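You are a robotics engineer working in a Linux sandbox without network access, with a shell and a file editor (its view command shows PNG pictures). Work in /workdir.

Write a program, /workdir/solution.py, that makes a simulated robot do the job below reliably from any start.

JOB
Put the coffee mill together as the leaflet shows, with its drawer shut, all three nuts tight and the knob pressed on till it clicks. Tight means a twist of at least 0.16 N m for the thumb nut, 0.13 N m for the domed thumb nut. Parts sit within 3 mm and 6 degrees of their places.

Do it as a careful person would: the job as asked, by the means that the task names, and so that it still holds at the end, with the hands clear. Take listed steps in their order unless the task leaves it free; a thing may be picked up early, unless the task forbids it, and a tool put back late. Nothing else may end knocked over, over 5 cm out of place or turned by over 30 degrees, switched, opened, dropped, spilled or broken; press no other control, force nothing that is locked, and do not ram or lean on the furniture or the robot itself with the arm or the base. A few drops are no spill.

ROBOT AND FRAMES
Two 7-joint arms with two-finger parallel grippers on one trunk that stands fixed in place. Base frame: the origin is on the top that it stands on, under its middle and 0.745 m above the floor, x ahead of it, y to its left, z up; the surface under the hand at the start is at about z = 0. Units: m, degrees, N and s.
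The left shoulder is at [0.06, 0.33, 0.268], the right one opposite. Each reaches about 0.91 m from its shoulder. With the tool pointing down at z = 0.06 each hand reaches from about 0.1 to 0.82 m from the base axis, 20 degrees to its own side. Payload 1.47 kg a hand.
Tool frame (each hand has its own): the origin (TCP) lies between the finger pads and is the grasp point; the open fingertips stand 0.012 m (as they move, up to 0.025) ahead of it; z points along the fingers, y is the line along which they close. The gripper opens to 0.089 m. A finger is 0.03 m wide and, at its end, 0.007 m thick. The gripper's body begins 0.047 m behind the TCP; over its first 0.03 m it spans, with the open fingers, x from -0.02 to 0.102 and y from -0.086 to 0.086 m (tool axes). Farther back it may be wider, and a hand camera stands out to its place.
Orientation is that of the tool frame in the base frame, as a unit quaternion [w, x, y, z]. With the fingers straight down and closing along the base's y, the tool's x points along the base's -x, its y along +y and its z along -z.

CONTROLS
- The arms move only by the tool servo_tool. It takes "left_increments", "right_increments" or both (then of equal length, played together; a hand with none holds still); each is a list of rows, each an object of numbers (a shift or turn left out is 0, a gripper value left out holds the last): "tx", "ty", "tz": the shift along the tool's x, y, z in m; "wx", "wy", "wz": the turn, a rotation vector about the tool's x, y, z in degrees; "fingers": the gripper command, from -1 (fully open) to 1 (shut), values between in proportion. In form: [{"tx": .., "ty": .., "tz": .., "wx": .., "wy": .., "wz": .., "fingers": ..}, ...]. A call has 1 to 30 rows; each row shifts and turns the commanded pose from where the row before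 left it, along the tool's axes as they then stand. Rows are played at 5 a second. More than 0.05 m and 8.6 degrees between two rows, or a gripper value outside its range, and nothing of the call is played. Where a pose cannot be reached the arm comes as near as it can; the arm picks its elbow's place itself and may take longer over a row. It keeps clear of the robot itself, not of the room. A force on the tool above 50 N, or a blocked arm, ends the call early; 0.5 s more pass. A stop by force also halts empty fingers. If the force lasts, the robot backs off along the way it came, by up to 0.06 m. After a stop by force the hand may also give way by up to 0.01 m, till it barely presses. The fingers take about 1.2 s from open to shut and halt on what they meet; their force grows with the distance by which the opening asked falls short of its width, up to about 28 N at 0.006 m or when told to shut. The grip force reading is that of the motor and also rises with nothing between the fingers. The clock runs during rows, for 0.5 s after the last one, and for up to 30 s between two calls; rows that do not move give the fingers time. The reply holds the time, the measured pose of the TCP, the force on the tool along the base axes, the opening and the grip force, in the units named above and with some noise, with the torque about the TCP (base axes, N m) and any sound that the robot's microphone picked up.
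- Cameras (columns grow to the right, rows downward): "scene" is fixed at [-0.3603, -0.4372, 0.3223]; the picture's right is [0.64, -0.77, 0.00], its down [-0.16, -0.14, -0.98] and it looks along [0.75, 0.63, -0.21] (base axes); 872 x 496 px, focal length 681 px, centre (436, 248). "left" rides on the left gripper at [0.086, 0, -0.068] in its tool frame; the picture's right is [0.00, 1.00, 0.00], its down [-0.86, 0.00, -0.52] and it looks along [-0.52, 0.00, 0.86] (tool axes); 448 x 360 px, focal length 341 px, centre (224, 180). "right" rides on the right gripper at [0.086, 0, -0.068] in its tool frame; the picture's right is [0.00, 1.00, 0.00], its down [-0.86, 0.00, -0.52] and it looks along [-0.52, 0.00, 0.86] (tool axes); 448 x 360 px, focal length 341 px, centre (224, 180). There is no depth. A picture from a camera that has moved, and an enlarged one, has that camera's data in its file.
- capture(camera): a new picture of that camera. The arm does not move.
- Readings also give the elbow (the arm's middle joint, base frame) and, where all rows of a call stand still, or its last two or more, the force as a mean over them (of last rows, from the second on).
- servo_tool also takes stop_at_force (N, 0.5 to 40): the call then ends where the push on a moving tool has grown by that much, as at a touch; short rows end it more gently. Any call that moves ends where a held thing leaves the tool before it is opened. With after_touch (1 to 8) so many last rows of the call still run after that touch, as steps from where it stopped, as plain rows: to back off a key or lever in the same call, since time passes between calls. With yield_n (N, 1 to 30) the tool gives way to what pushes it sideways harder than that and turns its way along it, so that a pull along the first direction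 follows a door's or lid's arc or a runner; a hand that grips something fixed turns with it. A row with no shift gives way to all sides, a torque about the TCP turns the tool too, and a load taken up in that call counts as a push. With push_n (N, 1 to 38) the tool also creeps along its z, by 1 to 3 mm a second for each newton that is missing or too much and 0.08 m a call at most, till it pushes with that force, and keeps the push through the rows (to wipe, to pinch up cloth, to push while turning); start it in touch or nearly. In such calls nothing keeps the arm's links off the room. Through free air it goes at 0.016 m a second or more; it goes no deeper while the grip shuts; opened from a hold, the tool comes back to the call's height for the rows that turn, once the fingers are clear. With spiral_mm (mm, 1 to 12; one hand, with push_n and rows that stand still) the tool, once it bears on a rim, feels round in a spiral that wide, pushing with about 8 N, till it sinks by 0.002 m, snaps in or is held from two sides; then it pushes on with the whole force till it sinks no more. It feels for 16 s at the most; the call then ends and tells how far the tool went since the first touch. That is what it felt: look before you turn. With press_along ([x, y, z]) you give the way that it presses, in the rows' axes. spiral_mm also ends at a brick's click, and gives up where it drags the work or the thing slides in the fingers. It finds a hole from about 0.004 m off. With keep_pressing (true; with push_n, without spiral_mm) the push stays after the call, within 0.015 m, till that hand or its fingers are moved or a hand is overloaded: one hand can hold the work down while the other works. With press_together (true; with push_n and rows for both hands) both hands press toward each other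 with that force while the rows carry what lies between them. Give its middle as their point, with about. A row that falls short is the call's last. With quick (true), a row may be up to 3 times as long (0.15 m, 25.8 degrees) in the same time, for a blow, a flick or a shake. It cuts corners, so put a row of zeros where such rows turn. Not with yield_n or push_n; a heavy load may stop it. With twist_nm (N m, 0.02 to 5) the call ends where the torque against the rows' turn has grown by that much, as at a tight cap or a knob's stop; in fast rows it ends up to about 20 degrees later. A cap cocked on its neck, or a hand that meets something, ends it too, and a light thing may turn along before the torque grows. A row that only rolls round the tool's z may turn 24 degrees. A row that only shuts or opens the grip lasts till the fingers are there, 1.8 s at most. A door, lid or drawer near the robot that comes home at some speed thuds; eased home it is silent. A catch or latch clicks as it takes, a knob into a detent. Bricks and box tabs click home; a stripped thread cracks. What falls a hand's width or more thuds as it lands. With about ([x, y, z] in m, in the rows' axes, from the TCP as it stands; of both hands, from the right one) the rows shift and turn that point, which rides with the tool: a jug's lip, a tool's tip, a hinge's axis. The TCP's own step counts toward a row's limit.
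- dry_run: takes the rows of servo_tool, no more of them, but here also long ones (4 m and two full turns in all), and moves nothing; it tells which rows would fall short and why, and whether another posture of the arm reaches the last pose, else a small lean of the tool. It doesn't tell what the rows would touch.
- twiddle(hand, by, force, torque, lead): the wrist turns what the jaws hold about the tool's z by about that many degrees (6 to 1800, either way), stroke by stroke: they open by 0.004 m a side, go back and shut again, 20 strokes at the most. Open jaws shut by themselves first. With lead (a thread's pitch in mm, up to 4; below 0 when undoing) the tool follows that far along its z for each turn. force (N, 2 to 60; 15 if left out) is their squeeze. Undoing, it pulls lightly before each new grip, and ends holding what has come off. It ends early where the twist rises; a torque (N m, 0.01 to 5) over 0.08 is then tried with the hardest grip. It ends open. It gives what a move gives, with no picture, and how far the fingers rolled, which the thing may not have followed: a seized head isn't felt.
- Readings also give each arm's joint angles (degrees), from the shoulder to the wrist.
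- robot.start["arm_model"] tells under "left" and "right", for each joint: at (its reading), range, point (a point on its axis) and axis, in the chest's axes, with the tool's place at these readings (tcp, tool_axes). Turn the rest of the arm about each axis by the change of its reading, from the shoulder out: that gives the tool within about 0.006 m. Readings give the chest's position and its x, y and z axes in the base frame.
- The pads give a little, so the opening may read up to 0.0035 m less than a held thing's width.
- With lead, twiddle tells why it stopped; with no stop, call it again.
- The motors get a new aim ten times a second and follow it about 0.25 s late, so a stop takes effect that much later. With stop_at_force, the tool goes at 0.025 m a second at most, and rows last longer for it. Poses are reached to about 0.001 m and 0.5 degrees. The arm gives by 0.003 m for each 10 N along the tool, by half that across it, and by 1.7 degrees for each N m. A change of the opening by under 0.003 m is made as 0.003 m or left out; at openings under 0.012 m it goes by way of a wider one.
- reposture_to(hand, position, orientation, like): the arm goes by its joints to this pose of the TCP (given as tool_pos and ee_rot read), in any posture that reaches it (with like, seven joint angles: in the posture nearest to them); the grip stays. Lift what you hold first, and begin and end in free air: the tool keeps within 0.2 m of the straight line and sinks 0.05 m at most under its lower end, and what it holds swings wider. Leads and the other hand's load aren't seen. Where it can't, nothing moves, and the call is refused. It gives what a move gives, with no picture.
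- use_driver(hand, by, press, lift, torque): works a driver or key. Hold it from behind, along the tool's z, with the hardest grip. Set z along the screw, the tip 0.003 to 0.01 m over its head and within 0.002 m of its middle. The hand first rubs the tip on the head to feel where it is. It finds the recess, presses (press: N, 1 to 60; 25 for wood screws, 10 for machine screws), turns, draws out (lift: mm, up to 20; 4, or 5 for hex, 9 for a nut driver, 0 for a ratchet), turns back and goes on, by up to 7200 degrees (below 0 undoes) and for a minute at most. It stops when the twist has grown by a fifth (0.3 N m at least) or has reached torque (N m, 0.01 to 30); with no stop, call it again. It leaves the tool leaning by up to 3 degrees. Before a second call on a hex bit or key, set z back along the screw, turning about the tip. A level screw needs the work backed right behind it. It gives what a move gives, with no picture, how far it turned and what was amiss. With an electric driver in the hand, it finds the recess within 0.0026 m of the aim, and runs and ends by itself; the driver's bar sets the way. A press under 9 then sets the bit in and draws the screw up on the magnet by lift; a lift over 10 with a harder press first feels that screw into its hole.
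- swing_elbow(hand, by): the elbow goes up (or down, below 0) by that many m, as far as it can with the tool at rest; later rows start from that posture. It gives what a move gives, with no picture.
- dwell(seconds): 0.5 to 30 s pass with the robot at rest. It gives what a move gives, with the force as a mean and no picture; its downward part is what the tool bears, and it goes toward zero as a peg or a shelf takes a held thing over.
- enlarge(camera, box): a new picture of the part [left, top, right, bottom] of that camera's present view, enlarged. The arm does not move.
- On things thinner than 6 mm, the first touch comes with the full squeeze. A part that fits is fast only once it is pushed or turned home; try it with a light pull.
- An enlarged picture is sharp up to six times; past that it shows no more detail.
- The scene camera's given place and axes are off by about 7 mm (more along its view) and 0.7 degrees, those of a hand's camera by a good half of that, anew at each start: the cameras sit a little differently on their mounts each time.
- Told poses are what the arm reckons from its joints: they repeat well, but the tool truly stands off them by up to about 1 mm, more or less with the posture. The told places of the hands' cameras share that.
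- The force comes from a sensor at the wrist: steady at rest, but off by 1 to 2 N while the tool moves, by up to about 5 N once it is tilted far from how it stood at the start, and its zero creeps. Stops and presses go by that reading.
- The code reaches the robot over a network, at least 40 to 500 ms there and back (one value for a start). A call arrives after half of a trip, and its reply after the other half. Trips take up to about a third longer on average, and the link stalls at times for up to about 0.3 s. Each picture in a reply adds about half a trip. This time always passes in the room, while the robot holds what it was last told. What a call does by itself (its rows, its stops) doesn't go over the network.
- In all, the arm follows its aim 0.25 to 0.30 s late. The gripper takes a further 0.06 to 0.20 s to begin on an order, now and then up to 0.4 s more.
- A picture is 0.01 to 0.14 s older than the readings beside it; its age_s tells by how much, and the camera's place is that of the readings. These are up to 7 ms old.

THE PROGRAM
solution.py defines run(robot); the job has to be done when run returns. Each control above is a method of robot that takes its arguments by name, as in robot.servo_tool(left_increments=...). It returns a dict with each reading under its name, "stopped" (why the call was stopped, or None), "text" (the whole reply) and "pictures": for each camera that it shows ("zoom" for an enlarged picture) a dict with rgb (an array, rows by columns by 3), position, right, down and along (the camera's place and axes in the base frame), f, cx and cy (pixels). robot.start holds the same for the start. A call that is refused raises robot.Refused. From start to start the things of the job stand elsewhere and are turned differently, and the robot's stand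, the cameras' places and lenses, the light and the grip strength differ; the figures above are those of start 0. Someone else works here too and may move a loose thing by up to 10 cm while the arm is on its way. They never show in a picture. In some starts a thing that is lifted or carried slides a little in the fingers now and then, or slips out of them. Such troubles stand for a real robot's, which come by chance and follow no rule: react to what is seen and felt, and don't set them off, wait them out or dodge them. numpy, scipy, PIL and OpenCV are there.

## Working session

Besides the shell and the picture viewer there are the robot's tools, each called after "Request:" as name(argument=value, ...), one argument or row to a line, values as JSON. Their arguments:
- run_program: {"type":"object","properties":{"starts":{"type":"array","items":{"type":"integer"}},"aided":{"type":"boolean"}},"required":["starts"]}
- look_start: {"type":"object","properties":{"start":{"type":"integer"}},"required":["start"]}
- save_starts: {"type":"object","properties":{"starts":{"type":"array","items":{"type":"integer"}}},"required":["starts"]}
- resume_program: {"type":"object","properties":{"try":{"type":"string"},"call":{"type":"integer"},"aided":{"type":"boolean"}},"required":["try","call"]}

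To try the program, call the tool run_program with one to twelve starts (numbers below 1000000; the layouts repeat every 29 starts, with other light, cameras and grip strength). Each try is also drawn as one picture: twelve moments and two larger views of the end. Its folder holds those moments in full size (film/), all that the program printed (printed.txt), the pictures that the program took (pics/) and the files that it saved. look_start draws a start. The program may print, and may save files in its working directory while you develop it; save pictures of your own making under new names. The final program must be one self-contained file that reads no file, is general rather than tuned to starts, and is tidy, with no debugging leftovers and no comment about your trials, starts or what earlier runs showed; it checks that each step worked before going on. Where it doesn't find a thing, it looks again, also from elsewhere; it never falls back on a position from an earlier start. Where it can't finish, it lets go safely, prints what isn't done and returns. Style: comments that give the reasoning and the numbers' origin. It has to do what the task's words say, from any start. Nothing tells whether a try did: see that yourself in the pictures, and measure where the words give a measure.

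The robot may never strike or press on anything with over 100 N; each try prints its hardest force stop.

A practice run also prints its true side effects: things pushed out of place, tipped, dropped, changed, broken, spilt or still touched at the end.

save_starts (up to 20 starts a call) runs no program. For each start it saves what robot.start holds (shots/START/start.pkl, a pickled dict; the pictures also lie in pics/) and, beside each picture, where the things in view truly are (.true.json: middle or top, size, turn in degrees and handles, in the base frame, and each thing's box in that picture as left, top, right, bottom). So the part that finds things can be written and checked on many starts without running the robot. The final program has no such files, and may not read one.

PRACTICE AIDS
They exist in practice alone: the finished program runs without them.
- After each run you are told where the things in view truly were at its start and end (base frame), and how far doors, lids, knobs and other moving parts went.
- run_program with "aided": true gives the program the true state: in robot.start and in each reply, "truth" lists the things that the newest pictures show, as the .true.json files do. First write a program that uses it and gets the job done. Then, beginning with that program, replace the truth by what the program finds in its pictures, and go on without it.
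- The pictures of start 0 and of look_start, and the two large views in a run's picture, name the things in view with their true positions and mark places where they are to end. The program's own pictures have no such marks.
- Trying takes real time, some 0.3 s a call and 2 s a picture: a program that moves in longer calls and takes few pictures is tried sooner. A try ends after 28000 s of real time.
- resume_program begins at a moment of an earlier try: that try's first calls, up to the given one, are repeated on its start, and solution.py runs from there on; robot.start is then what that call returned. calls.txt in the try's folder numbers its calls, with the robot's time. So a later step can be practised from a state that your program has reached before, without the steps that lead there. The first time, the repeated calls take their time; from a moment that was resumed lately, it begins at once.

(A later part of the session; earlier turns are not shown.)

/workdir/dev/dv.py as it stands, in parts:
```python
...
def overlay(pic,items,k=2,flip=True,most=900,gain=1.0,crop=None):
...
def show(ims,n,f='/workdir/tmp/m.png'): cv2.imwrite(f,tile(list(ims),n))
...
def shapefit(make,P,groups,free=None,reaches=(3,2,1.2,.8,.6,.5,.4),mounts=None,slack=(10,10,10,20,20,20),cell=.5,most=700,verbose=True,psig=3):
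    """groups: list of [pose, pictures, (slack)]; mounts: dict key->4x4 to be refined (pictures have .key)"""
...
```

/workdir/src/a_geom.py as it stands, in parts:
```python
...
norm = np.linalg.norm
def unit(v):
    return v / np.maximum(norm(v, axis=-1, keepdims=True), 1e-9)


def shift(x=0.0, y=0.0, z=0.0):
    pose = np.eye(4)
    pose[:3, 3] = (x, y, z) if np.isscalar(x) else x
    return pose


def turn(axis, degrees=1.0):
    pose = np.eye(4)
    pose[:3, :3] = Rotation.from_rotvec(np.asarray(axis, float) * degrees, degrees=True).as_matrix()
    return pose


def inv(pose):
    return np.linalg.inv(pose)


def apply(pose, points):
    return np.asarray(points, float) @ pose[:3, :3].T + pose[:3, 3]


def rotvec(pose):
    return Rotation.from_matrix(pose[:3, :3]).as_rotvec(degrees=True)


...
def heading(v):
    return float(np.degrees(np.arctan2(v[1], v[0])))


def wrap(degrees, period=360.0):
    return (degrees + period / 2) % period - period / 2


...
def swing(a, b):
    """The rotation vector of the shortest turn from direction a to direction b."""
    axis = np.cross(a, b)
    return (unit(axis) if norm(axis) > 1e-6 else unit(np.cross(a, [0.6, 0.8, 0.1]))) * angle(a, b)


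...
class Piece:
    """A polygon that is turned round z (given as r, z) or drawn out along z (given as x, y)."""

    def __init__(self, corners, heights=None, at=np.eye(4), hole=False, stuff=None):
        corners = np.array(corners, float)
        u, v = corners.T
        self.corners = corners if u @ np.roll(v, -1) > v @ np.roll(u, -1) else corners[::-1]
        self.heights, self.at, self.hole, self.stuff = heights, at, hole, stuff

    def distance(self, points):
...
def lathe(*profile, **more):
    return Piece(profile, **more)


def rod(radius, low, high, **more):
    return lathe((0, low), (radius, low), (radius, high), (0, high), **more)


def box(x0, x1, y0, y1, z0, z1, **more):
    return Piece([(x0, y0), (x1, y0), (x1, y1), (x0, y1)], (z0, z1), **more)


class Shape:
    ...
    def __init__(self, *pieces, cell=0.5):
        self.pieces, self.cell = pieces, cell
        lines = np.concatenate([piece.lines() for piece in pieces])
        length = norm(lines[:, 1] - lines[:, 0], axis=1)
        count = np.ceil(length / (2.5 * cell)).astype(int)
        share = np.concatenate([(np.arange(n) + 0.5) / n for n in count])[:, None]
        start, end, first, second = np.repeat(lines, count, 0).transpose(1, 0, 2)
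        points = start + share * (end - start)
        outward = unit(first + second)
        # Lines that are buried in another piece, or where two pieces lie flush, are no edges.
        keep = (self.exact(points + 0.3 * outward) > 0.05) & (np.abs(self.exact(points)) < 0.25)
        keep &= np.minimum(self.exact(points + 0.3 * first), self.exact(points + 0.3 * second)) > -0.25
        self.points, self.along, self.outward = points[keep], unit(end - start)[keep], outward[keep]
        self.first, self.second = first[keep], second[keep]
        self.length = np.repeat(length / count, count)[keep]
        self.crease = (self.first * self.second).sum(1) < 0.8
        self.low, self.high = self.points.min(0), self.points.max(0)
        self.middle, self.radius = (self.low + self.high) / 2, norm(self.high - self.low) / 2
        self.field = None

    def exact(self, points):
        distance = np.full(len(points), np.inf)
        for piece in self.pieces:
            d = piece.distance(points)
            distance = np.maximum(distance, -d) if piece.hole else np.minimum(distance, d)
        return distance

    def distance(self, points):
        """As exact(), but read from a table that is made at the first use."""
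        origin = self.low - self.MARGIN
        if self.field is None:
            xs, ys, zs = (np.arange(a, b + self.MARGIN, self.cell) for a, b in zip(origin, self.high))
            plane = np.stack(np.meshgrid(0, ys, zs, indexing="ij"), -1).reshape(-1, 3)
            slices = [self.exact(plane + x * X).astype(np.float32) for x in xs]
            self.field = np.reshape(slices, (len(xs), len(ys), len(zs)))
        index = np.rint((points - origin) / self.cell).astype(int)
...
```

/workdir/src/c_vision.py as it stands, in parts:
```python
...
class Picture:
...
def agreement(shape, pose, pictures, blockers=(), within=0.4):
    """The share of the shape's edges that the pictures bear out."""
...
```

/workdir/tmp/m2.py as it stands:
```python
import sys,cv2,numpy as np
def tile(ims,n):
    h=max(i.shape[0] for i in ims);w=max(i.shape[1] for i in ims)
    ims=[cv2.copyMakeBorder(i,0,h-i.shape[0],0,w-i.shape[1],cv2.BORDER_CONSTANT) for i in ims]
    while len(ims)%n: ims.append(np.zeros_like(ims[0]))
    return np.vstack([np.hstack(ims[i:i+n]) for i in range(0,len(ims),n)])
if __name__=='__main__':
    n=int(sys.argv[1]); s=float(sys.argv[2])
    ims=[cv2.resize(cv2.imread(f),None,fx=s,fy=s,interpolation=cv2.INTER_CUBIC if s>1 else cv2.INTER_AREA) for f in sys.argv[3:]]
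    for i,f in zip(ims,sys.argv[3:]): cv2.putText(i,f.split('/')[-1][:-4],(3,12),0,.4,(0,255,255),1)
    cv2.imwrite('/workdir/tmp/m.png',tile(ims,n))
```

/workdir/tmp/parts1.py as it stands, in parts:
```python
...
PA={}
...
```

View /workdir/tmp/m.png

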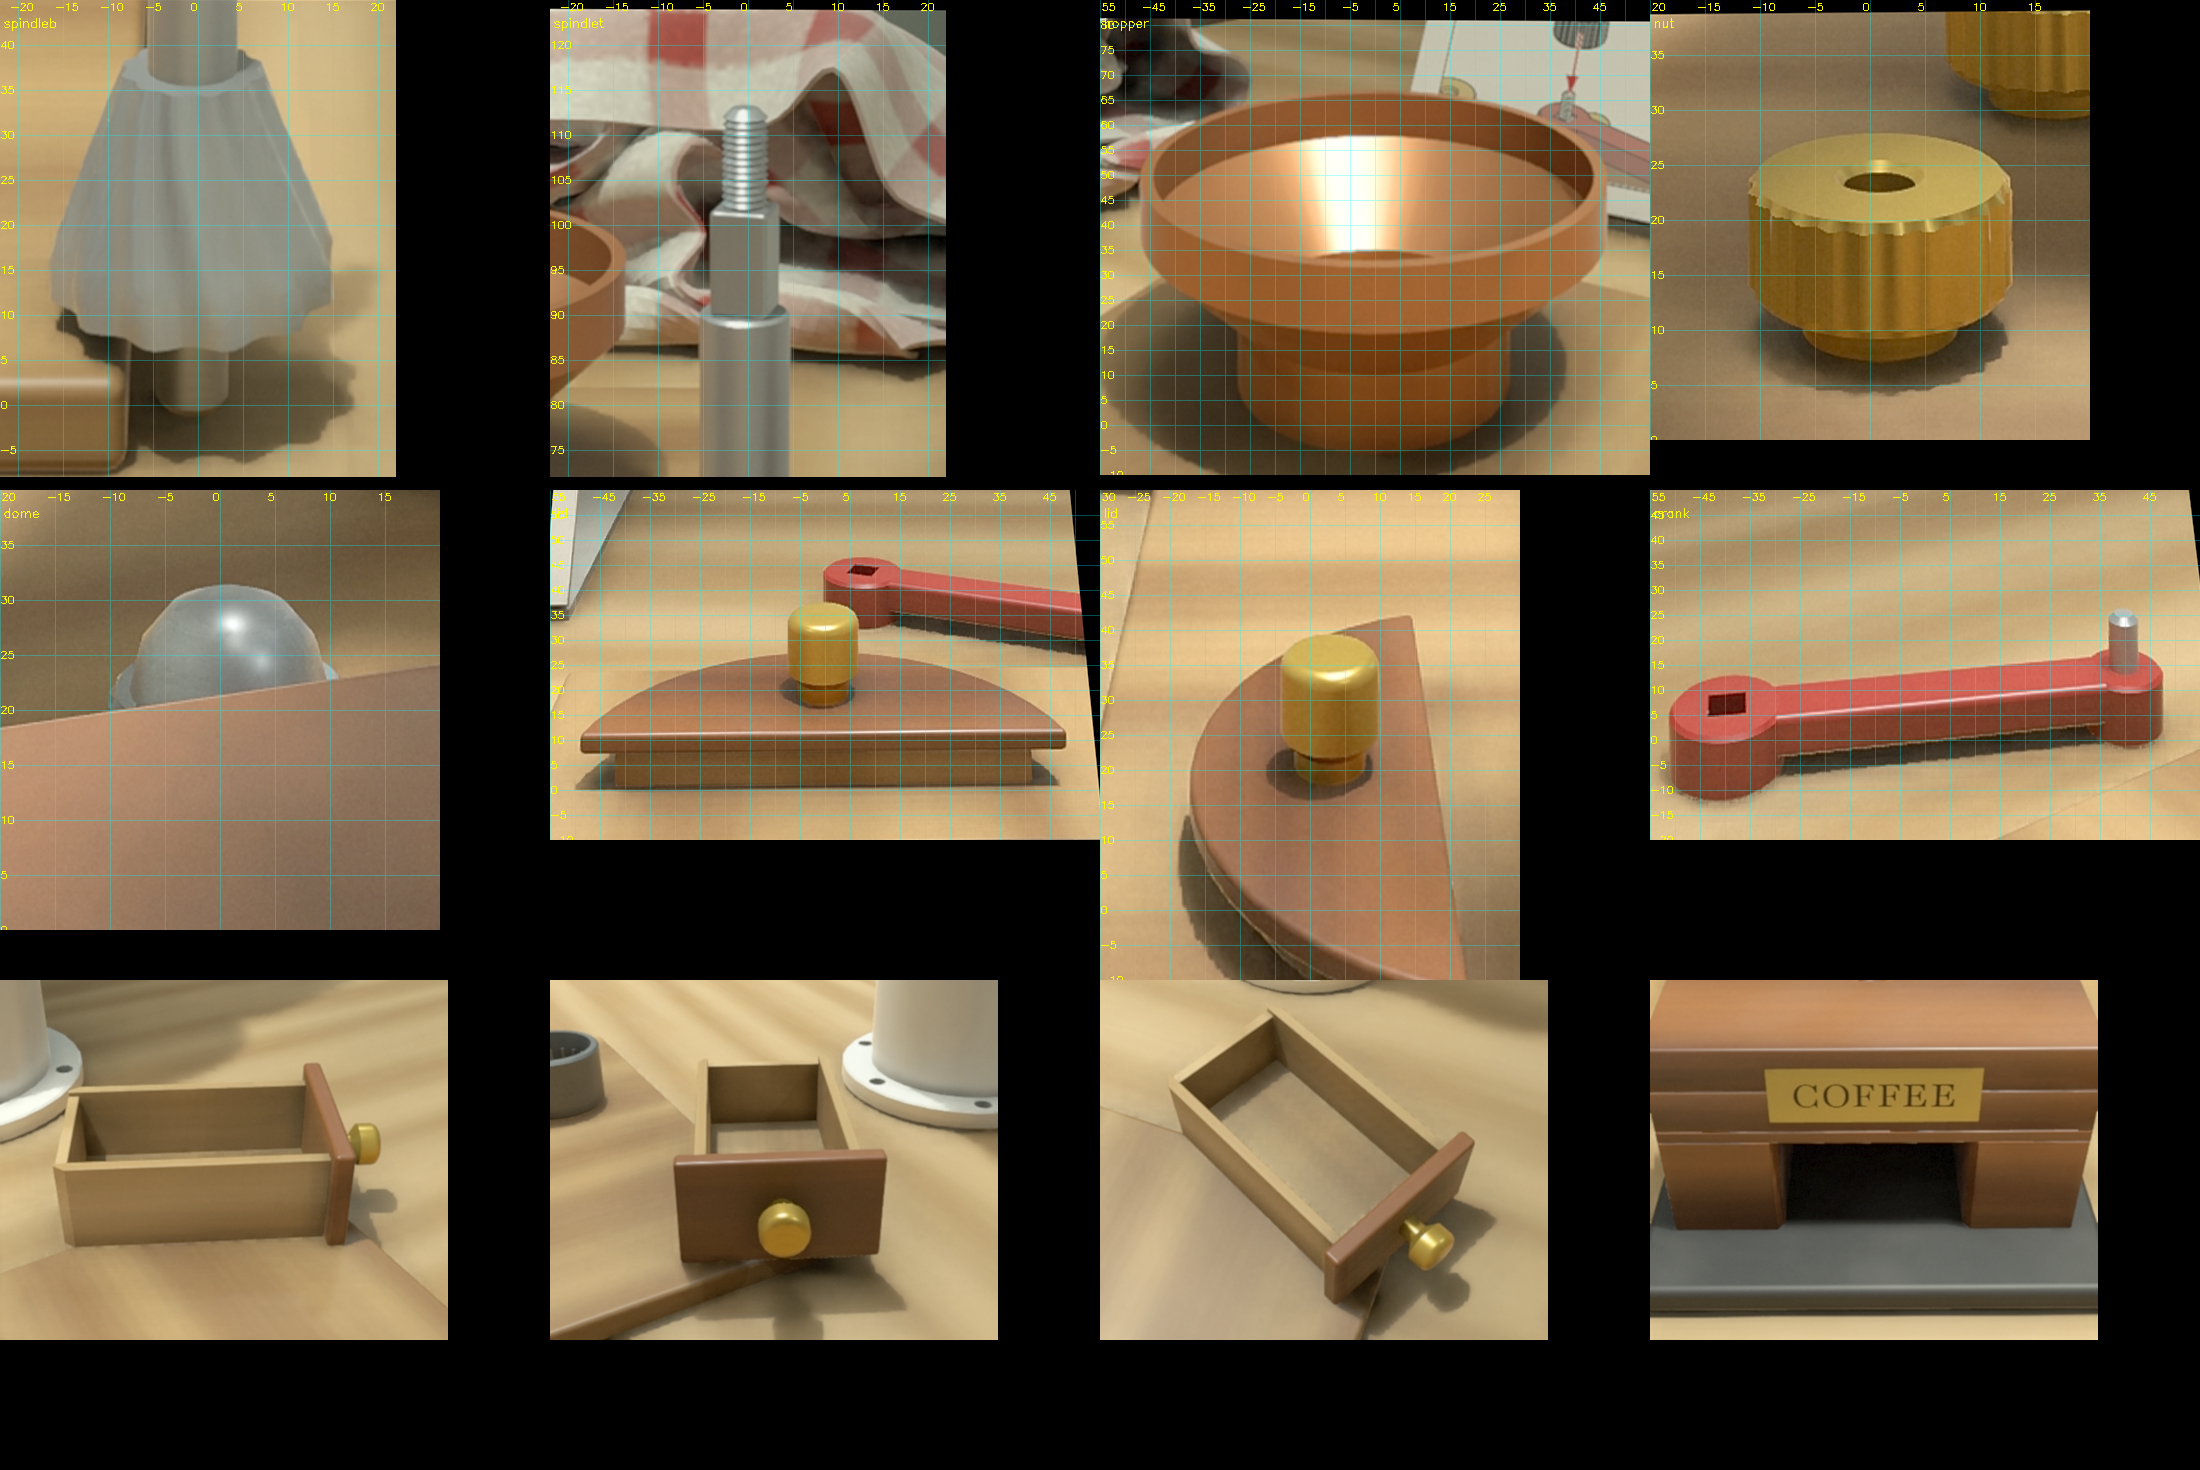

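```bash
cd /workdir; cat > tmp/parts2.py <<'E'
import sys; sys.path.insert(0,'/workdir/dev'); sys.path.insert(0,'/workdir/tmp')
from parts1 import *
from types import SimpleNamespace as NS
def seg(r,c,n=28):
    a=np.arccos(c/r); t=np.linspace(-a,a,n); return np.c_[r*np.cos(t),r*np.sin(t)]
def spindle(p):
    p=NS(**p); return (lathe((0,0),(p.tr-1,0),(p.tr,1),(p.tr,p.z1),(p.cr,p.z1),(p.cr,p.z2),(p.cr2,p.z3),(p.sr,p.z3),(p.sr,p.z4),(0,p.z4)),box(-p.q,p.q,-p.q,p.q,p.z4,p.z5),lathe((0,p.z5),(p.hr,p.z5),(p.hr,p.z6-1),(p.hr-1,p.z6),(0,p.z6)))
def ring(p):
    p=NS(**p); return (lathe((p.ri,0),(p.ro-1,0),(p.ro,1),(p.ro,p.h-p.c),(p.ro-p.c,p.h),(p.ri,p.h)),)
def hopper(p):
    p=NS(**p); return (lathe((23.5,0),(p.rn,0),(p.rn,p.z1),(p.ro,p.z2),(p.ro,p.h),(p.ri,p.h),(p.ri,p.z3),(p.rh,p.z4),(p.rh,p.z5),(23.5,p.z5)),)
def bridge(p):
    p=NS(**p); return (box(-p.w,p.w,-p.l,p.l,0,p.h),rod(p.r0,-.05,p.h+.05,hole=True),rod(p.r1,-.05,p.h+.05,hole=True,at=shift(0,p.y,0)),rod(p.r1,-.05,p.h+.05,hole=True,at=shift(0,-p.y,0)))
def lid(p):
    p=NS(**p); return (Piece(seg(p.r,12),(p.z1,p.z2)),Piece(seg(p.r2,p.c2),(0,p.z1)),lathe((0,p.z2),(p.nr,p.z2),(p.nr,p.z3),(p.kr-1,p.z3),(p.kr,p.z3+1),(p.kr,p.h-2),(p.kr-.6,p.h-.6),(p.kr-2,p.h),(0,p.h),at=shift(p.kx,0,0)))
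def wheel(p):
    p=NS(**p); return (lathe((p.ri,0),(p.ro,0),(p.ro,p.h-.6),(p.rt,p.h),(p.rc,p.h),(p.ri,p.h-p.rc+p.ri)),)
def nut(p):
    p=NS(**p); return (lathe((p.rc,0),(p.rk,0),(p.rk,p.z1),(p.ro,p.z1),(p.ro,p.h-.6),(p.rt,p.h),(p.rc,p.h),(p.ri,p.h-p.rc+p.ri),(p.ri,1)),)
def dome(p):
    p=NS(**p); return (lathe((3.5,0),(p.ro,0),(p.ro,p.z1-.6),(p.rt,p.z1),(p.r1,p.z1),(p.r2,p.z1+4),(p.r3,p.h-1.3),(0,p.h),(0,11),(2.7,11),(2.7,1)),)
def crank(p):
    p=NS(**p); return (rod(p.r1,0,p.h),box(0,p.l,-p.w,p.w,p.z0,p.z1),rod(p.r2,0,p.h,at=shift(p.l,0,0)),lathe((0,p.h),(p.pr,p.h),(p.pr,p.ph-1),(p.pr-1,p.ph),(0,p.ph),at=shift(p.l,0,0)),box(-p.q,p.q,-p.q,p.q,-.05,p.h+.05,hole=True))
def knob(p):
    p=NS(**p); return (lathe((p.hc,0),(p.r0,0),(p.r0,p.z0),(p.r1,p.z1),(p.r2,p.z2),(p.r3,p.z3),(p.r4,p.z4),(p.r5,p.z5),(0,p.h),(0,12),(p.hr,12),(p.hr,1)),)
def drawer(p):
    p=NS(**p); return (box(0,p.l,-p.w,p.w,0,p.h),box(0,p.l2,-p.wi,p.wi,p.fl,p.h+.05,hole=True),box(-p.t,0,-p.W,p.W,p.z0,p.H),lathe((0,0),(p.nr,0),(p.nr,p.k1),(p.kr-1,p.k1),(p.kr,p.k1+1),(p.kr,p.k2-2),(p.kr-2,p.k2),(0,p.k2),at=shift(-p.t,0,p.kz)@turn(Y,-90)))
up=(10,10,.3,.2,.2,20)
J=dict(
spindle=(spindle,dict(tr=3.7,z1=12,cr=15.5,z2=15,cr2=8,z3=37,sr=5,z4=90,q=3.5,z5=101,hr=2.4,z6=112),shift(492,205,0)@turn(Z,-104),PA['spindle']+PA['spindleb']+PA['spindlet'],['z6']),
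ring=(ring,dict(ri=19.5,ro=23,h=28,c=1),shift(263,268,10),PA['ring'],['h']),
hopper=(hopper,dict(rn=27,z1=14,ro=46,z2=31,h=42,ri=43,z3=33,rh=21,z4=16,z5=10),shift(425,365,10),PA['hopper'],['h']),
bridge=(bridge,dict(w=11,l=67,h=8,r0=5.7,r1=3.8,y=55),shift(380,-130,18),PA['bridge'],[]),
lid=(lid,dict(r=47,z1=6.5,z2=10.5,r2=42,c2=12.5,nr=5,z3=14,kr=7,h=27,kx=27.5),shift(421,-68,10),PA['lid'][:2]+PA['lid'][4:],[]),
wheel=(wheel,dict(ri=5.6,ro=16.7,rt=16.3,rc=6.4,h=12),shift(308,-45,10),PA['wheel'],[]),
nut=(nut,dict(rc=4.2,rk=7.5,z1=4,ro=11.8,rt=11.3,h=14,ri=3.2),shift(245,-40,10),PA['nut'],[]),
dome=(dome,dict(ro=10.8,z1=12,rt=10.2,r1=9,r2=7.8,r3=4.5,h=20.5),shift(337,-102,10),PA['dome'][:2],[]),
crank=(crank,dict(r1=11,h=12,l=80,w=6,z0=3,z1=11,r2=8,pr=3,ph=23,q=3.8),shift(525,-116,0)@turn(Z,-112)@shift(-38.5,0,0),PA['crank'],[]),
knob=(knob,dict(hc=4,r0=7,z0=4,r1=12,z1=14,r2=13.5,z2=20,r3=13,z3=27,r4=10.5,z4=32,r5=5,z5=35.3,h=36,hr=3.1),shift(279,-176,23.5)@turn(Z,-80)@turn(Y,90)@shift(0,0,-18),PA['knob'],[]),
drawer=(drawer,dict(l=94,l2=90,w=28,wi=24,h=34,fl=3,t=6,W=34,z0=.3,H=39,nr=4,k1=7,kr=8,k2=17,kz=19),shift(215,396,10)@turn(Z,154+90)@shift(-35.5,0,0),PA['drawer'],[]),
)
ims=[]
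for n in sys.argv[1:]:
    make,P,pose,pics,fix=J[n]; print('==',n)
    g=[[pose,pics,up if n!='knob' else (5,5,5,20,20,20)]]
    c=1 if n in('drawer','hopper') else .5
    P,S=shapefit(make,P,g,free=[],reaches=(4,2,1.5),cell=c,verbose=False)
    P,S=shapefit(make,P,g,free=[k for k in P if k not in fix],reaches=(2,1.5,1,.8,.6,.5,.4),cell=c,psig=1)
    print('agree',[round(agreement(S,g[0][0],[p]),2) for p in pics])
    ims+=[overlay(p,[(S,g[0][0])],1,gain=1.3,most=500) for p in (pics[1],pics[-1])]
show(ims,5)
E
python3 tmp/parts2.py spindle ring hopper bridge lid wheel nut dome crank knob drawer
```

```text
== spindle
{'tr': 3.95, 'z1': 13.49, 'cr': 15.53, 'z2': 17.43, 'cr2': 7.69, 'z3': 37.18, 'sr': 4.85, 'z4': 89.48, 'q': 3.09, 'z5': 101.14, 'hr': 2.6, 'z6': 112.0}
median resid 0.168 clear 0.89
 pose [491.17 204.47   0.66] [  -0.12    0.05 -105.95]
agree [0.72, 0.77, 0.66, 0.74, 0.74, 0.69, 0.67, 0.81, 0.74]
== ring
{'ri': 19.41, 'ro': 23.05, 'h': 28.0, 'c': 0.93}
median resid 0.083 clear 0.89
 pose [262.46 268.15  10.4 ] [0.01 0.03 1.49]
agree [0.84, 0.69, 0.81]
== hopper
{'rn': 27.01, 'z1': 14.04, 'ro': 46.07, 'z2': 30.91, 'h': 42.0, 'ri': 43.51, 'z3': 32.42, 'rh': 22.51, 'z4': 15.8, 'z5': 9.79}
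median resid 0.153 clear 0.91
 pose [424.56 364.81  10.65] [ 0.02 -0.05  0.86]
agree [0.74, 0.61, 0.72, 0.75]
== bridge
{'w': 10.97, 'l': 66.87, 'h': 7.35, 'r0': 5.58, 'r1': 3.73, 'y': 55.04}
median resid 0.116 clear 0.98
 pose [ 379.16 -129.12   18.33] [-0.04  0.05  0.17]
agree [0.9, 0.91, 0.91]
== lid
{'r': 46.54, 'z1': 7.5, 'z2': 10.4, 'r2': 40.58, 'c2': 12.45, 'nr': 4.85, 'z3': 14.88, 'kr': 6.84, 'h': 27.08, 'kx': 26.83}
median resid 0.13 clear 0.95
 pose [420.22 -67.57  10.07] [-0.05  0.03  0.21]
agree [0.82, 0.87, 0.85, 0.82, 0.71]
== wheel
{'ri': 6.42, 'ro': 16.31, 'rt': 16.3, 'rc': 6.43, 'h': 11.59}
median resid 0.051 clear 0.69
 pose [307.19 -44.33   9.91] [ 0.    0.02 -1.22]
agree [0.96, 0.85, 0.1]
== nut
{'rc': 4.06, 'rk': 6.71, 'z1': 3.95, 'ro': 11.29, 'rt': 11.29, 'h': 14.0, 'ri': 3.24}
median resid 0.058 clear 0.96
 pose [244.08 -39.41  10.18] [ 0.02 -0.   -0.13]
agree [0.98, 0.88, 0.88]
== dome
{'ro': 10.28, 'z1': 12.05, 'rt': 10.28, 'r1': 8.95, 'r2': 7.96, 'r3': 4.93, 'h': 20.85}
median resid 0.05 clear 0.95
 pose [ 336.14 -101.31   10.  ] [-0.01 -0.01 -0.51]
agree [0.99, 0.86]
== crank
{'r1': 10.89, 'h': 10.74, 'l': 79.88, 'w': 5.73, 'z0': 3.78, 'z1': 10.9, 'r2': 7.89, 'pr': 2.9, 'ph': 22.57, 'q': 3.93}
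median resid 0.136 clear 0.89
 pose [538.01 -79.41   0.29] [  -0.01   -0.03 -111.72]
agree [0.76, 0.77, 0.83, 0.75]
== knob
{'hc': 4.4, 'r0': 7.53, 'z0': 2.91, 'r1': 12.95, 'z1': 13.99, 'r2': 13.57, 'z2': 19.73, 'r3': 13.35, 'z3': 27.95, 'r4': 10.83, 'z4': 33.07, 'r5': 5.27, 'z5': 35.52, 'h': 35.99, 'hr': 3.35}
median resid 0.092 clear 0.92
 pose [ 275.03 -157.9    23.15] [ 60.98  73.44 -61.48]
agree [0.82, 0.85, 0.73, 0.92]
== drawer
{'l': 93.05, 'l2': 89.12, 'w': 28.08, 'wi': 23.92, 'h': 34.23, 'fl': 4.8, 't': 6.34, 'W': 33.33, 'z0': 0.63, 'H': 38.91, 'nr': 3.99, 'k1': 6.54, 'kr': 7.67, 'k2': 17.61, 'kz': 20.77}
median resid 0.183 clear 0.87
 pose [230.21 427.27  10.14] [  -0.08   -0.03 -116.05]
agree [0.67, 0.73, 0.65, 0.53, 0.69]
```

View /workdir/tmp/m.png

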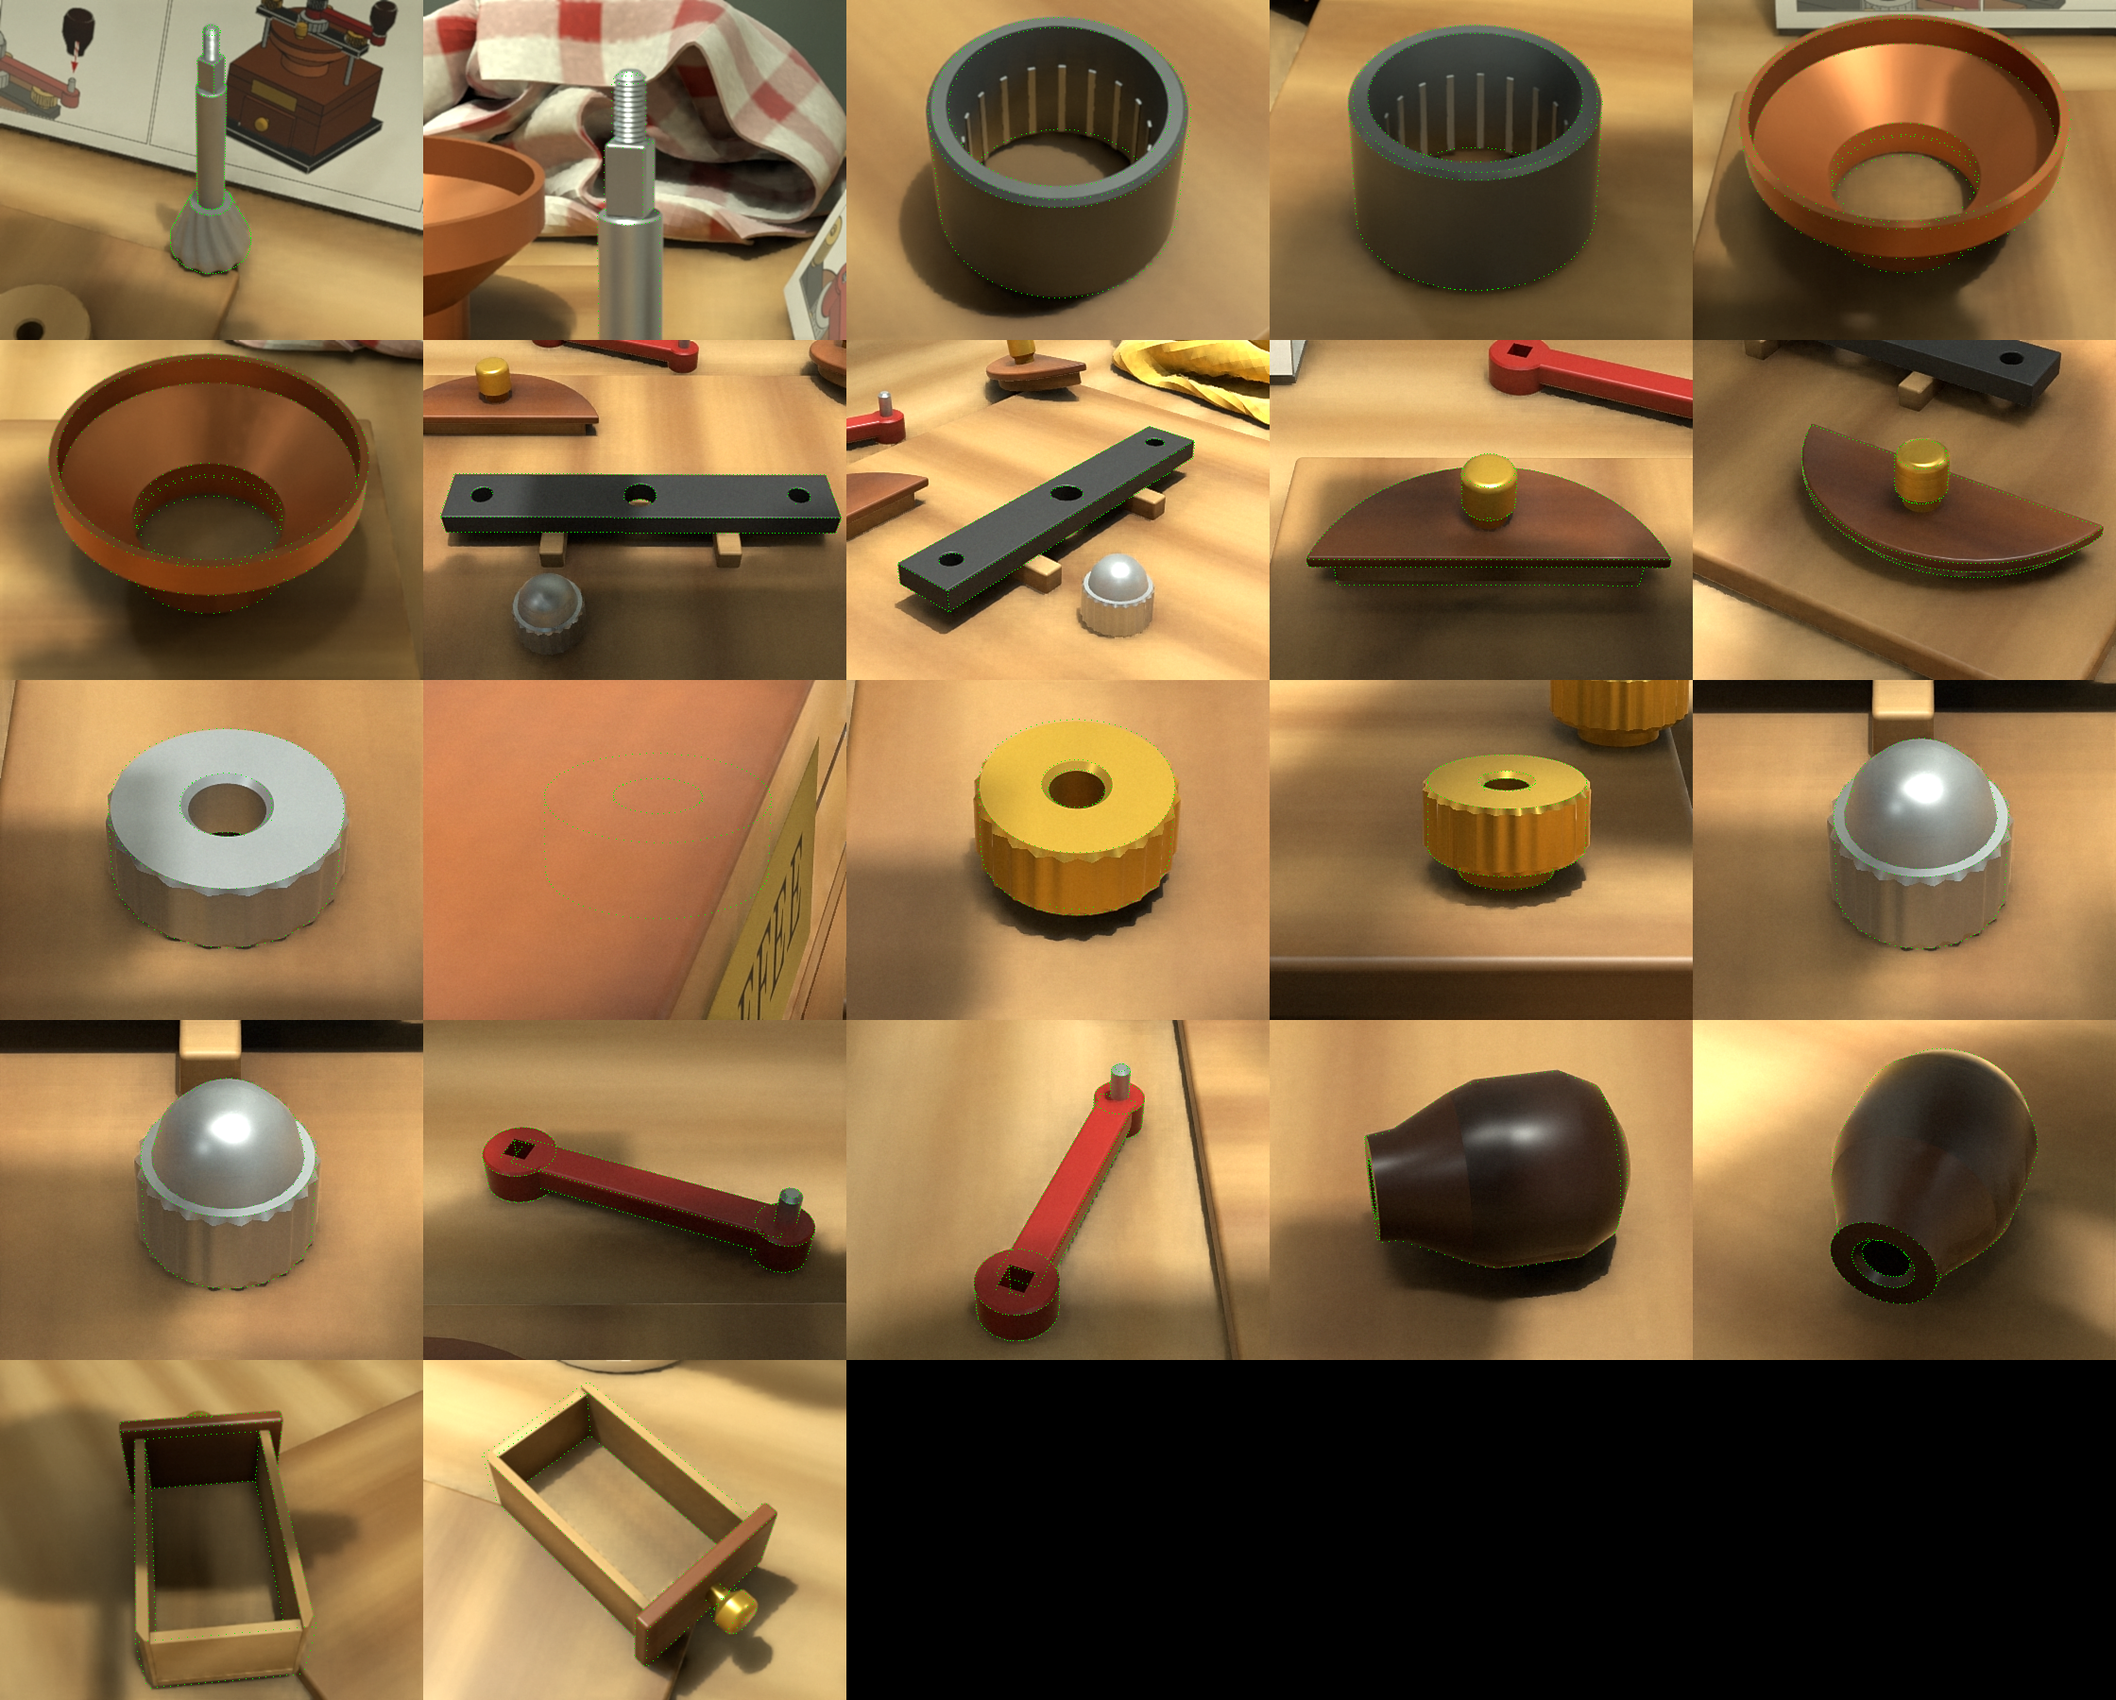

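```bash
cd /workdir
python3 - <<'E'
s=open('src/a_geom.py').read()
s=s.replace('''        self.field = None

    def exact''','''        self.field = None
        self.skin, self.facing, self.stuff = self.surface(max(2.5, 3 * cell))

    def surface(self, spacing):
        """Evenly spread points on the faces, with their normals and what they are made of."""
        axes = [np.linspace(a, b, int((b - a) / spacing) + 2) for a, b in zip(self.low - 0.1, self.high + 0.1)]
        points = np.stack(np.meshgrid(*axes), -1).reshape(-1, 3)
        points = points[np.abs(self.exact(points)) < 0.55 * spacing]
        for _ in range(2):
            d = self.exact(points)
            normals = unit(np.stack([self.exact(points + 0.05 * e) - d for e in (X, Y, Z)], 1))
            points = points - d[:, None] * normals
        solid = [piece for piece in self.pieces if not piece.hole]
        nearest = np.argmin([piece.distance(points) for piece in solid], axis=0)
        return points, normals, np.array([piece.stuff for piece in solid])[nearest]

    def exact''').replace("stuff=None","stuff=\"\"")
open('src/a_geom.py','w').write(s)
E
cat > src/b_parts.py <<'E'
# ---------------------------------------------------------------------------------------------
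# The kit, measured on enlarged pictures.  Each part has its origin under it, on the axis of the
# mill, and stands as it will in the mill, whose x points from the drawer to the back.
# ---------------------------------------------------------------------------------------------
POST_Y, POST_TOP = 55.0, 142.0
CASE_HALF, CASE_TOP, PLINTH_TOP = 64.0, 80.0, 10.0
CRANK_ARM = 80.0
BOARD_TOP = 10.0


def segment(radius, chord):
    t = np.linspace(-1, 1, 28) * np.arccos(chord / radius)
    return radius * np.c_[np.cos(t), np.sin(t)]


def pin(radius, low, high, **more):
    return lathe((0, low), (radius, low), (radius, high - 1), (radius - 1, high), (0, high), **more)


CASE = Shape(
    box(-90, 74, -74, 74, 0, PLINTH_TOP, stuff="black"),
    box(-CASE_HALF, CASE_HALF, -CASE_HALF, CASE_HALF, PLINTH_TOP, CASE_TOP, stuff="brown"),
    box(-64.1, 32, -29.5, 29.5, PLINTH_TOP, 46.5, hole=True),
    lathe((0, 80.1), (25, 80.1), (23.5, 78.5), (23.5, 66.3), (5.6, 66.3), (4.2, 65), (4.2, 58), (0, 58), hole=True),
    *(pin(2.9, CASE_TOP, POST_TOP, at=shift(y=y), stuff="steel") for y in (-POST_Y, POST_Y)), cell=1.5)
DRAWER = Shape(
    box(0, 93.5, -28, 28, 0, 34, stuff="wood"), box(0, 89.3, -24, 24, 4.5, 34.05, hole=True),
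    box(-6.2, 0, -33.7, 33.7, 0.5, 39, stuff="brown"),
    lathe((0, 0), (4, 0), (4, 6.6), (6.8, 6.6), (7.8, 7.6), (7.8, 15.5), (5.8, 17.5), (0, 17.5),
          at=shift(-6.2, 0, 20.5) @ turn(Y, -90), stuff="brass"), cell=1.0)
SPINDLE = Shape(
    lathe((0, 0), (3, 0), (4, 1), (4, 13.7), (15.5, 13.7), (15.5, 17.5), (7.7, 37.5), (4.9, 37.5), (4.9, 89.8),
          (0, 89.8), stuff="steel"),
    box(-3.3, 3.3, -3.3, 3.3, 89.8, 101.3, stuff="steel"), pin(2.5, 101.3, 112, stuff="steel"))
RING = Shape(lathe((19.4, 0), (22, 0), (23, 1), (23, 27), (22, 28), (19.4, 28), stuff="iron"))
HOPPER = Shape(lathe((23.5, 0), (27, 0), (27, 14), (46, 31), (46, 42), (43.5, 42), (43.5, 32.4), (21.2, 19.5),
                     (21.2, 14), (23.5, 14), stuff="copper"), cell=0.8)
BRIDGE = Shape(box(-11, 11, -67, 67, 0, 7.8, stuff="black"), rod(5.6, -0.05, 7.85, hole=True),
               *(rod(3.7, -0.05, 7.85, hole=True, at=shift(y=y)) for y in (-POST_Y, POST_Y)))
NUT = Shape(lathe((4.1, 0), (6.8, 0), (6.8, 4), (11.4, 4), (11.4, 14), (4.1, 14), (3.2, 13.1), (3.2, 0.9),
                  stuff="brass"), cell=0.4)
LID = Shape(
    Piece(segment(46.7, 12), (7.2, 10.5), stuff="brown"), Piece(segment(41, 12.4), (0, 7.2), stuff="wood"),
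    lathe((0, 10.5), (4.9, 10.5), (4.9, 14.8), (5.9, 14.8), (6.9, 15.8), (6.9, 25), (6.3, 26.4), (4.9, 27), (0, 27),
          at=shift(27), stuff="brass"))
WHEEL = Shape(lathe((6.4, 0), (16.4, 0), (16.4, 11.8), (6.4, 11.8), (5.5, 10.9), (5.5, 0.9), stuff="steel"), cell=0.4)
CRANK = Shape(
    rod(11, 0, 11, stuff="red"), box(0, CRANK_ARM, -5.8, 5.8, 3.8, 10.9, stuff="red"),
    rod(8, 0, 11, at=shift(CRANK_ARM), stuff="red"), pin(2.9, 11, 23, at=shift(CRANK_ARM), stuff="steel"),
    box(-3.9, 3.9, -3.9, 3.9, -0.05, 11.05, hole=True))
DOME = Shape(lathe((3.5, 0), (10.4, 0), (10.4, 12), (9, 12), (8, 16), (4.9, 19.5), (0, 20.8), (0, 12), (2.7, 12),
                   (2.7, 0.8), stuff="steel"), cell=0.4)
KNOB = Shape(lathe((4.4, 0), (7.5, 0), (7.5, 2.9), (13, 14), (13.6, 19.7), (13.3, 28), (10.8, 33), (5.3, 35.5),
                   (0, 36), (0, 13), (3.3, 13), (3.3, 1), stuff="ebony"), cell=0.4)

# What stands round about: the two boards that the parts come on, and the leaflet, which leans back.
BOARD = Shape(box(-135, 135, -120, 120, 0, BOARD_TOP, stuff="wood"), cell=2.0)
LEAFLET = Shape(box(0, 3, -210, 210, 0, 306, at=turn(Y, 30), stuff="paper"), cell=3.0)

# ---------------------------------------------------------------------------------------------
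# The hand, in the tool frame: the sizes given with the robot, and the rest from pictures that
# one hand took of the other.  A finger has its origin at the middle of its pad's tip.
# ---------------------------------------------------------------------------------------------
FULL_OPEN = 88.8
CAMERA = shift(86, 0, -68) @ turn(Y, -31.25) @ turn(Z, 90)
EDGEWISE = turn(X, 90) @ turn(Y, 90)  # for outlines given as (y, z) and drawn out along x
FLATWISE = turn(X, 90)                # for outlines given as (x, z) and drawn out along y
FINGER = Shape(
    Piece([(-15, -40), (15, -40), (15, -2), (13, 0), (-13, 0), (-15, -2)], (-7, 0), at=FLATWISE),
    box(-8, 8, 7, 12.5, -44, -7), box(-13, 13, 4, 17, -58, -39),
    Piece([(8, -44), (14, -38), (32, -56), (50, -60), (50, -80), (8, -80)], (-8, 8), at=EDGEWISE), cell=1.0)
PALM = Shape(
    Piece([(-20, -46), (26, -46), (37, -150), (-37, -150)], (-52, 52), at=FLATWISE),
    box(-54, -28, -22, 22, -119, -79), box(68, 106, -14, 14, -94, -60),
    Piece([(30, -130), (30, -112), (75, -80), (85, -92)], (-7, 7), at=FLATWISE),
    rod(50, -290, -150), cell=3.0)


def tip_ahead(opening):
    """The fingers hang on links of 55 mm, so their tips come forward as they shut (12 to 25 mm)."""
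    return 12.0 + np.sqrt(55.0 ** 2 - (opening / 2 - 9) ** 2) - 42.05


def fingers(tool, opening):
    return [(FINGER, tool @ turn(Z, side) @ shift(0, opening / 2, tip_ahead(opening))) for side in (0, 180)]
E
cat > src/d_hand.py <<'E'
# ---------------------------------------------------------------------------------------------
# One arm: moving, feeling, gripping and looking.
# ---------------------------------------------------------------------------------------------
DOWN = turn(Y, 180)  # fingers straight down, camera toward the robot


class Setback(Exception):
    """A step didn't go as meant.  It is tried again from a fresh look."""


def lean_and_twist(tool):
    """Splits an orientation into a twist round the vertical and the lean that follows it."""
    lean = swing(-Z, tool[:3, 2])
    return lean, heading((turn(-lean) @ tool @ DOWN)[:2, 0])


def camera_pose(target, distance, bearing, pitch):
    """The tool pose from which its camera looks at `target` along that bearing and down by `pitch`."""
    camera = turn(Z, bearing) @ turn(Y, pitch) @ turn(Y, 90) @ turn(Z, 90) @ shift(z=-distance)
    return shift(target) @ camera @ inv(CAMERA)


def rows_along(poses):
    rows = []
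    for a, b in zip(poses, poses[1:]):
        step = inv(a) @ b
        rows.append(dict(zip(("tx", "ty", "tz", "wx", "wy", "wz"), map(float, (*step[:3, 3] / 1000, *rotvec(step))))))
    return rows


class Hand:
    def __init__(self, robot, name, readings):
        self.robot, self.name, self.readings = robot, name, readings
        self.side = 1 if name == "left" else -1
        self.shoulder = np.array(robot.start["arm_model"][name]["point"][0]) * 1000
        self.mount = np.eye(4)
        self.held = None  # (shape, its pose in the tool frame)

    def call(self, control, **arguments):
        reply = getattr(self.robot, control)(**arguments)
        self.readings.update(reply)
        return reply

    def read(self, what):
        return np.array(self.readings[f"{self.name}_{what}"], float)

    @property
    def pose(self):
        pose = shift(self.read("tool_pos") * 1000)
        pose[:3, :3] = Rotation.from_quat(np.roll(self.read("ee_rot"), -1)).as_matrix()
        return pose

    @property
    def opening(self):
        return float(self.read("gripper_width")) * 1000

    def servo(self, rows, **options):
        for first in range(0, len(rows), 30):
            reply = self.call("servo_tool", **{f"{self.name}_increments": rows[first:first + 30]}, **options)
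            if reply["stopped"]:
                break
        return reply

    def bearing_to(self, tool):
        return heading(tool[:3, 3] - self.shoulder)

    def roll(self, tool):
        """About where the last joint stands for this pose.  It ends where the camera faces the shoulder."""
        return wrap(lean_and_twist(tool)[1] - self.bearing_to(tool) - 180)

    def way(self, goals, step=40.0, degrees=8.0):
        """Poses along straight lines through the goals, twisting the way round that the wrist allows."""
        poses = [self.pose]
        joint = self.side * self.read("joint angles")[6]
        roll = joint + wrap(self.roll(poses[0]) - joint)
        for goal in goals:
            start = poses[-1]
            # The elbow lends the wrist some 15 degrees more, which can save a full turn.
            end = roll + wrap(self.roll(goal) - roll)
            end = end if abs(end) < max(195, abs(roll) + 5) else self.roll(goal)
            (lean, twist), (end_lean, _) = lean_and_twist(start), lean_and_twist(goal)
            by = end - roll + self.bearing_to(goal) - self.bearing_to(start)
            far = goal[:3, 3] - start[:3, 3]
            count = int(max(norm(far) / step, np.hypot(by, norm(end_lean - lean)) * 1.05 / degrees)) + 1
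            for t in np.arange(1, count + 1) / count:
                poses.append(shift(start[:3, 3] + t * far) @ turn(lean + t * (end_lean - lean))
                             @ turn(Z, twist + t * by) @ DOWN)
            roll = end
        return poses

    def reaches(self, goals):
        rows = rows_along(self.way(goals, 400.0, 60.0))
        try:
            reply = self.robot.dry_run(**{f"{self.name}_increments": rows})
        except self.robot.Refused:
            return False
        return "fall short" not in reply["text"]

    def miss(self, goal):
        error = inv(goal) @ self.pose
        return norm(error[:3, 3]), norm(rotvec(error))

    def move(self, *goals, step=40.0, **options):
        return self.servo(rows_along(self.way(goals, step)), **options)

    def rest(self):
        return self.servo([{}])

    def open_to(self, opening):
        self.servo([{"fingers": float(np.clip(1 - 2 * opening / FULL_OPEN, -1, 1))}])

    def body(self, tool=None, opening=None):
        tool = self.pose if tool is None else tool
        return [(PALM, tool), *fingers(tool, self.opening if opening is None else opening)]

    def look(self, target=None, radius=None):
        """A picture from where the hand is: the whole view, or enlarged to `radius` round `target`."""
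        tool = self.pose
        if target is None:
            told = self.robot.capture(camera=self.name)["pictures"][self.name]
        else:
            wide = self.robot.start["pictures"][self.name]
            size = np.array(wide["rgb"].shape[1::-1])
            p = apply(inv(tool @ CAMERA @ self.mount), target)
            # Enlarging gains nothing beyond six times.
            half = np.clip(wide["f"] * radius / p[2] / size[1], 1 / 12, 1 / 2) * size
            centre = np.clip(p[:2] / p[2] * wide["f"] + (wide["cx"], wide["cy"]), half, size - half)
            corners = [int(round(c)) for c in (*(centre - half), *(centre + half))]
            told = self.robot.enlarge(camera=self.name, box=corners)["pictures"]["zoom"]
        return Picture(told, tool, self.mount, fingers(tool, self.opening))
E
python3 - <<'E'
import sys,time; t=time.time(); sys.path.insert(0,'/workdir/dev')
from dv import *
print(time.time()-t); print(CAMERA); print(EDGEWISE); print(camera_pose(np.array([300,0,0]),300,0,58.75)); print(FINGER.low,FINGER.high,len(FINGER.skin),PALM.low,PALM.high,len(PALM.skin),len(CASE.skin),len(NUT.skin),len(LEAFLET.skin))
E
cat > solution.py <<'E'
import sys; sys.path.insert(0,'/workdir/dev')
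from dv import *
def run(robot):
    t0=time.time()
    rd=dict(robot.start); L,R=Hand(robot,'left',rd),Hand(robot,'right',rd); log=[]
    def go(h,T):
        r=h.move(T)
        if h.miss(T)[0]>4 or h.miss(T)[1]>2: print(h.name,'miss',h.miss(T),T[:3,3],r['stopped'],h.read('joint angles'))
        a=h.pose; h.rest(); d=norm(h.pose[:3,3]-a[:3,3])
        if d>.4: print('settled',d.round(1),end='; ')
    def snap(h,name,c=None,r=None):
        p=h.look(c,r); log.append(dict(name=name,hand=h.name,tool=p.tool,opening=h.opening,rgb=cv2.imencode('.png',p.rgb)[1],told=p.told,f=p.f,centre=p.centre))
    def bearing(h,c,want=0):
        az=heading(np.array(c)-h.shoulder); return want if h.side*(want-az)>25 else az+25*h.side
    def park(h): go(h,shift(300,h.side*430,330)@turn(Z,h.side*45)@DOWN)
    s=int(os.getcwd().split('start')[-1]); T={}
    for f in glob.glob(f'/workdir/shots/{s%29}/pics/*.true.json'):
        for t in json.load(open(f))['things']: T[t['name'],tuple(t['centre'])]=t
    C=np.array([c for n,c in T if n=='mill case'][0])*1000+[0,0,10]
    for h,o,ys in((R,L,(-370,-230,-90,50)),(L,R,(520,380,240,100))):
        park(o)
        for i,y in enumerate(ys):
            for x in ((230,450) if i%2 else (450,230)):
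                c=np.array([x,y,0.]); go(h,camera_pose(c,340,bearing(h,c),75)); snap(h,'survey')
        for b,pitch,d in((0,59,230),(0,80,400),(70,50,330),(140,70,260)):
            go(h,camera_pose(C,d,h.side*b,pitch)); snap(h,'cal',C,120)
        snap(h,'fing'); 
        for sy in(-1,1): snap(h,'fingz',apply(h.pose,[0,sy*48,0]),25)
        h.open_to(30); snap(h,'fingz',apply(h.pose,[0,0,10]),30); h.open_to(90)
        for k,(b,pitch) in enumerate(((0,59),(70,62))):
            for (n,c),t in T.items():
                if (c[1]*1000>C[1])!=(h is L) or n in('mill case','mill leaflet') or 'board' in n or 'size' not in t: continue
                c=np.array(c)*1000; rad=max(t['size'])*500
                go(h,camera_pose(c,310,bearing(h,c)+h.side*b,pitch)); snap(h,'close:'+n,c,rad*1.1+14); log[-1]['c']=c
    pickle.dump(log,open('log.pkl','wb')); print('real',time.time()-t0)
E
```

```text
0.6232028007507324
[[  0.    -0.85  -0.52  86.  ]
 [  1.     0.     0.     0.  ]
 [  0.    -0.52   0.85 -68.  ]
 [  0.     0.     0.     1.  ]]
[[ 0.  0.  1.  0.]
 [ 1.  0. -0.  0.]
 [-0.  1.  0.  0.]
 [ 0.  0.  0.  1.]]
[[ -1.    -0.     0.   230.37]
 [ -0.     1.    -0.     0.  ]
 [ -0.    -0.    -1.   188.47]
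 [  0.     0.     0.     1.  ]]
[-15.  -0. -80.] [15. 50.  0.] 1432 [ -54.  -52. -290.] [106.  52. -46.] 1549 6740 372 2544
```

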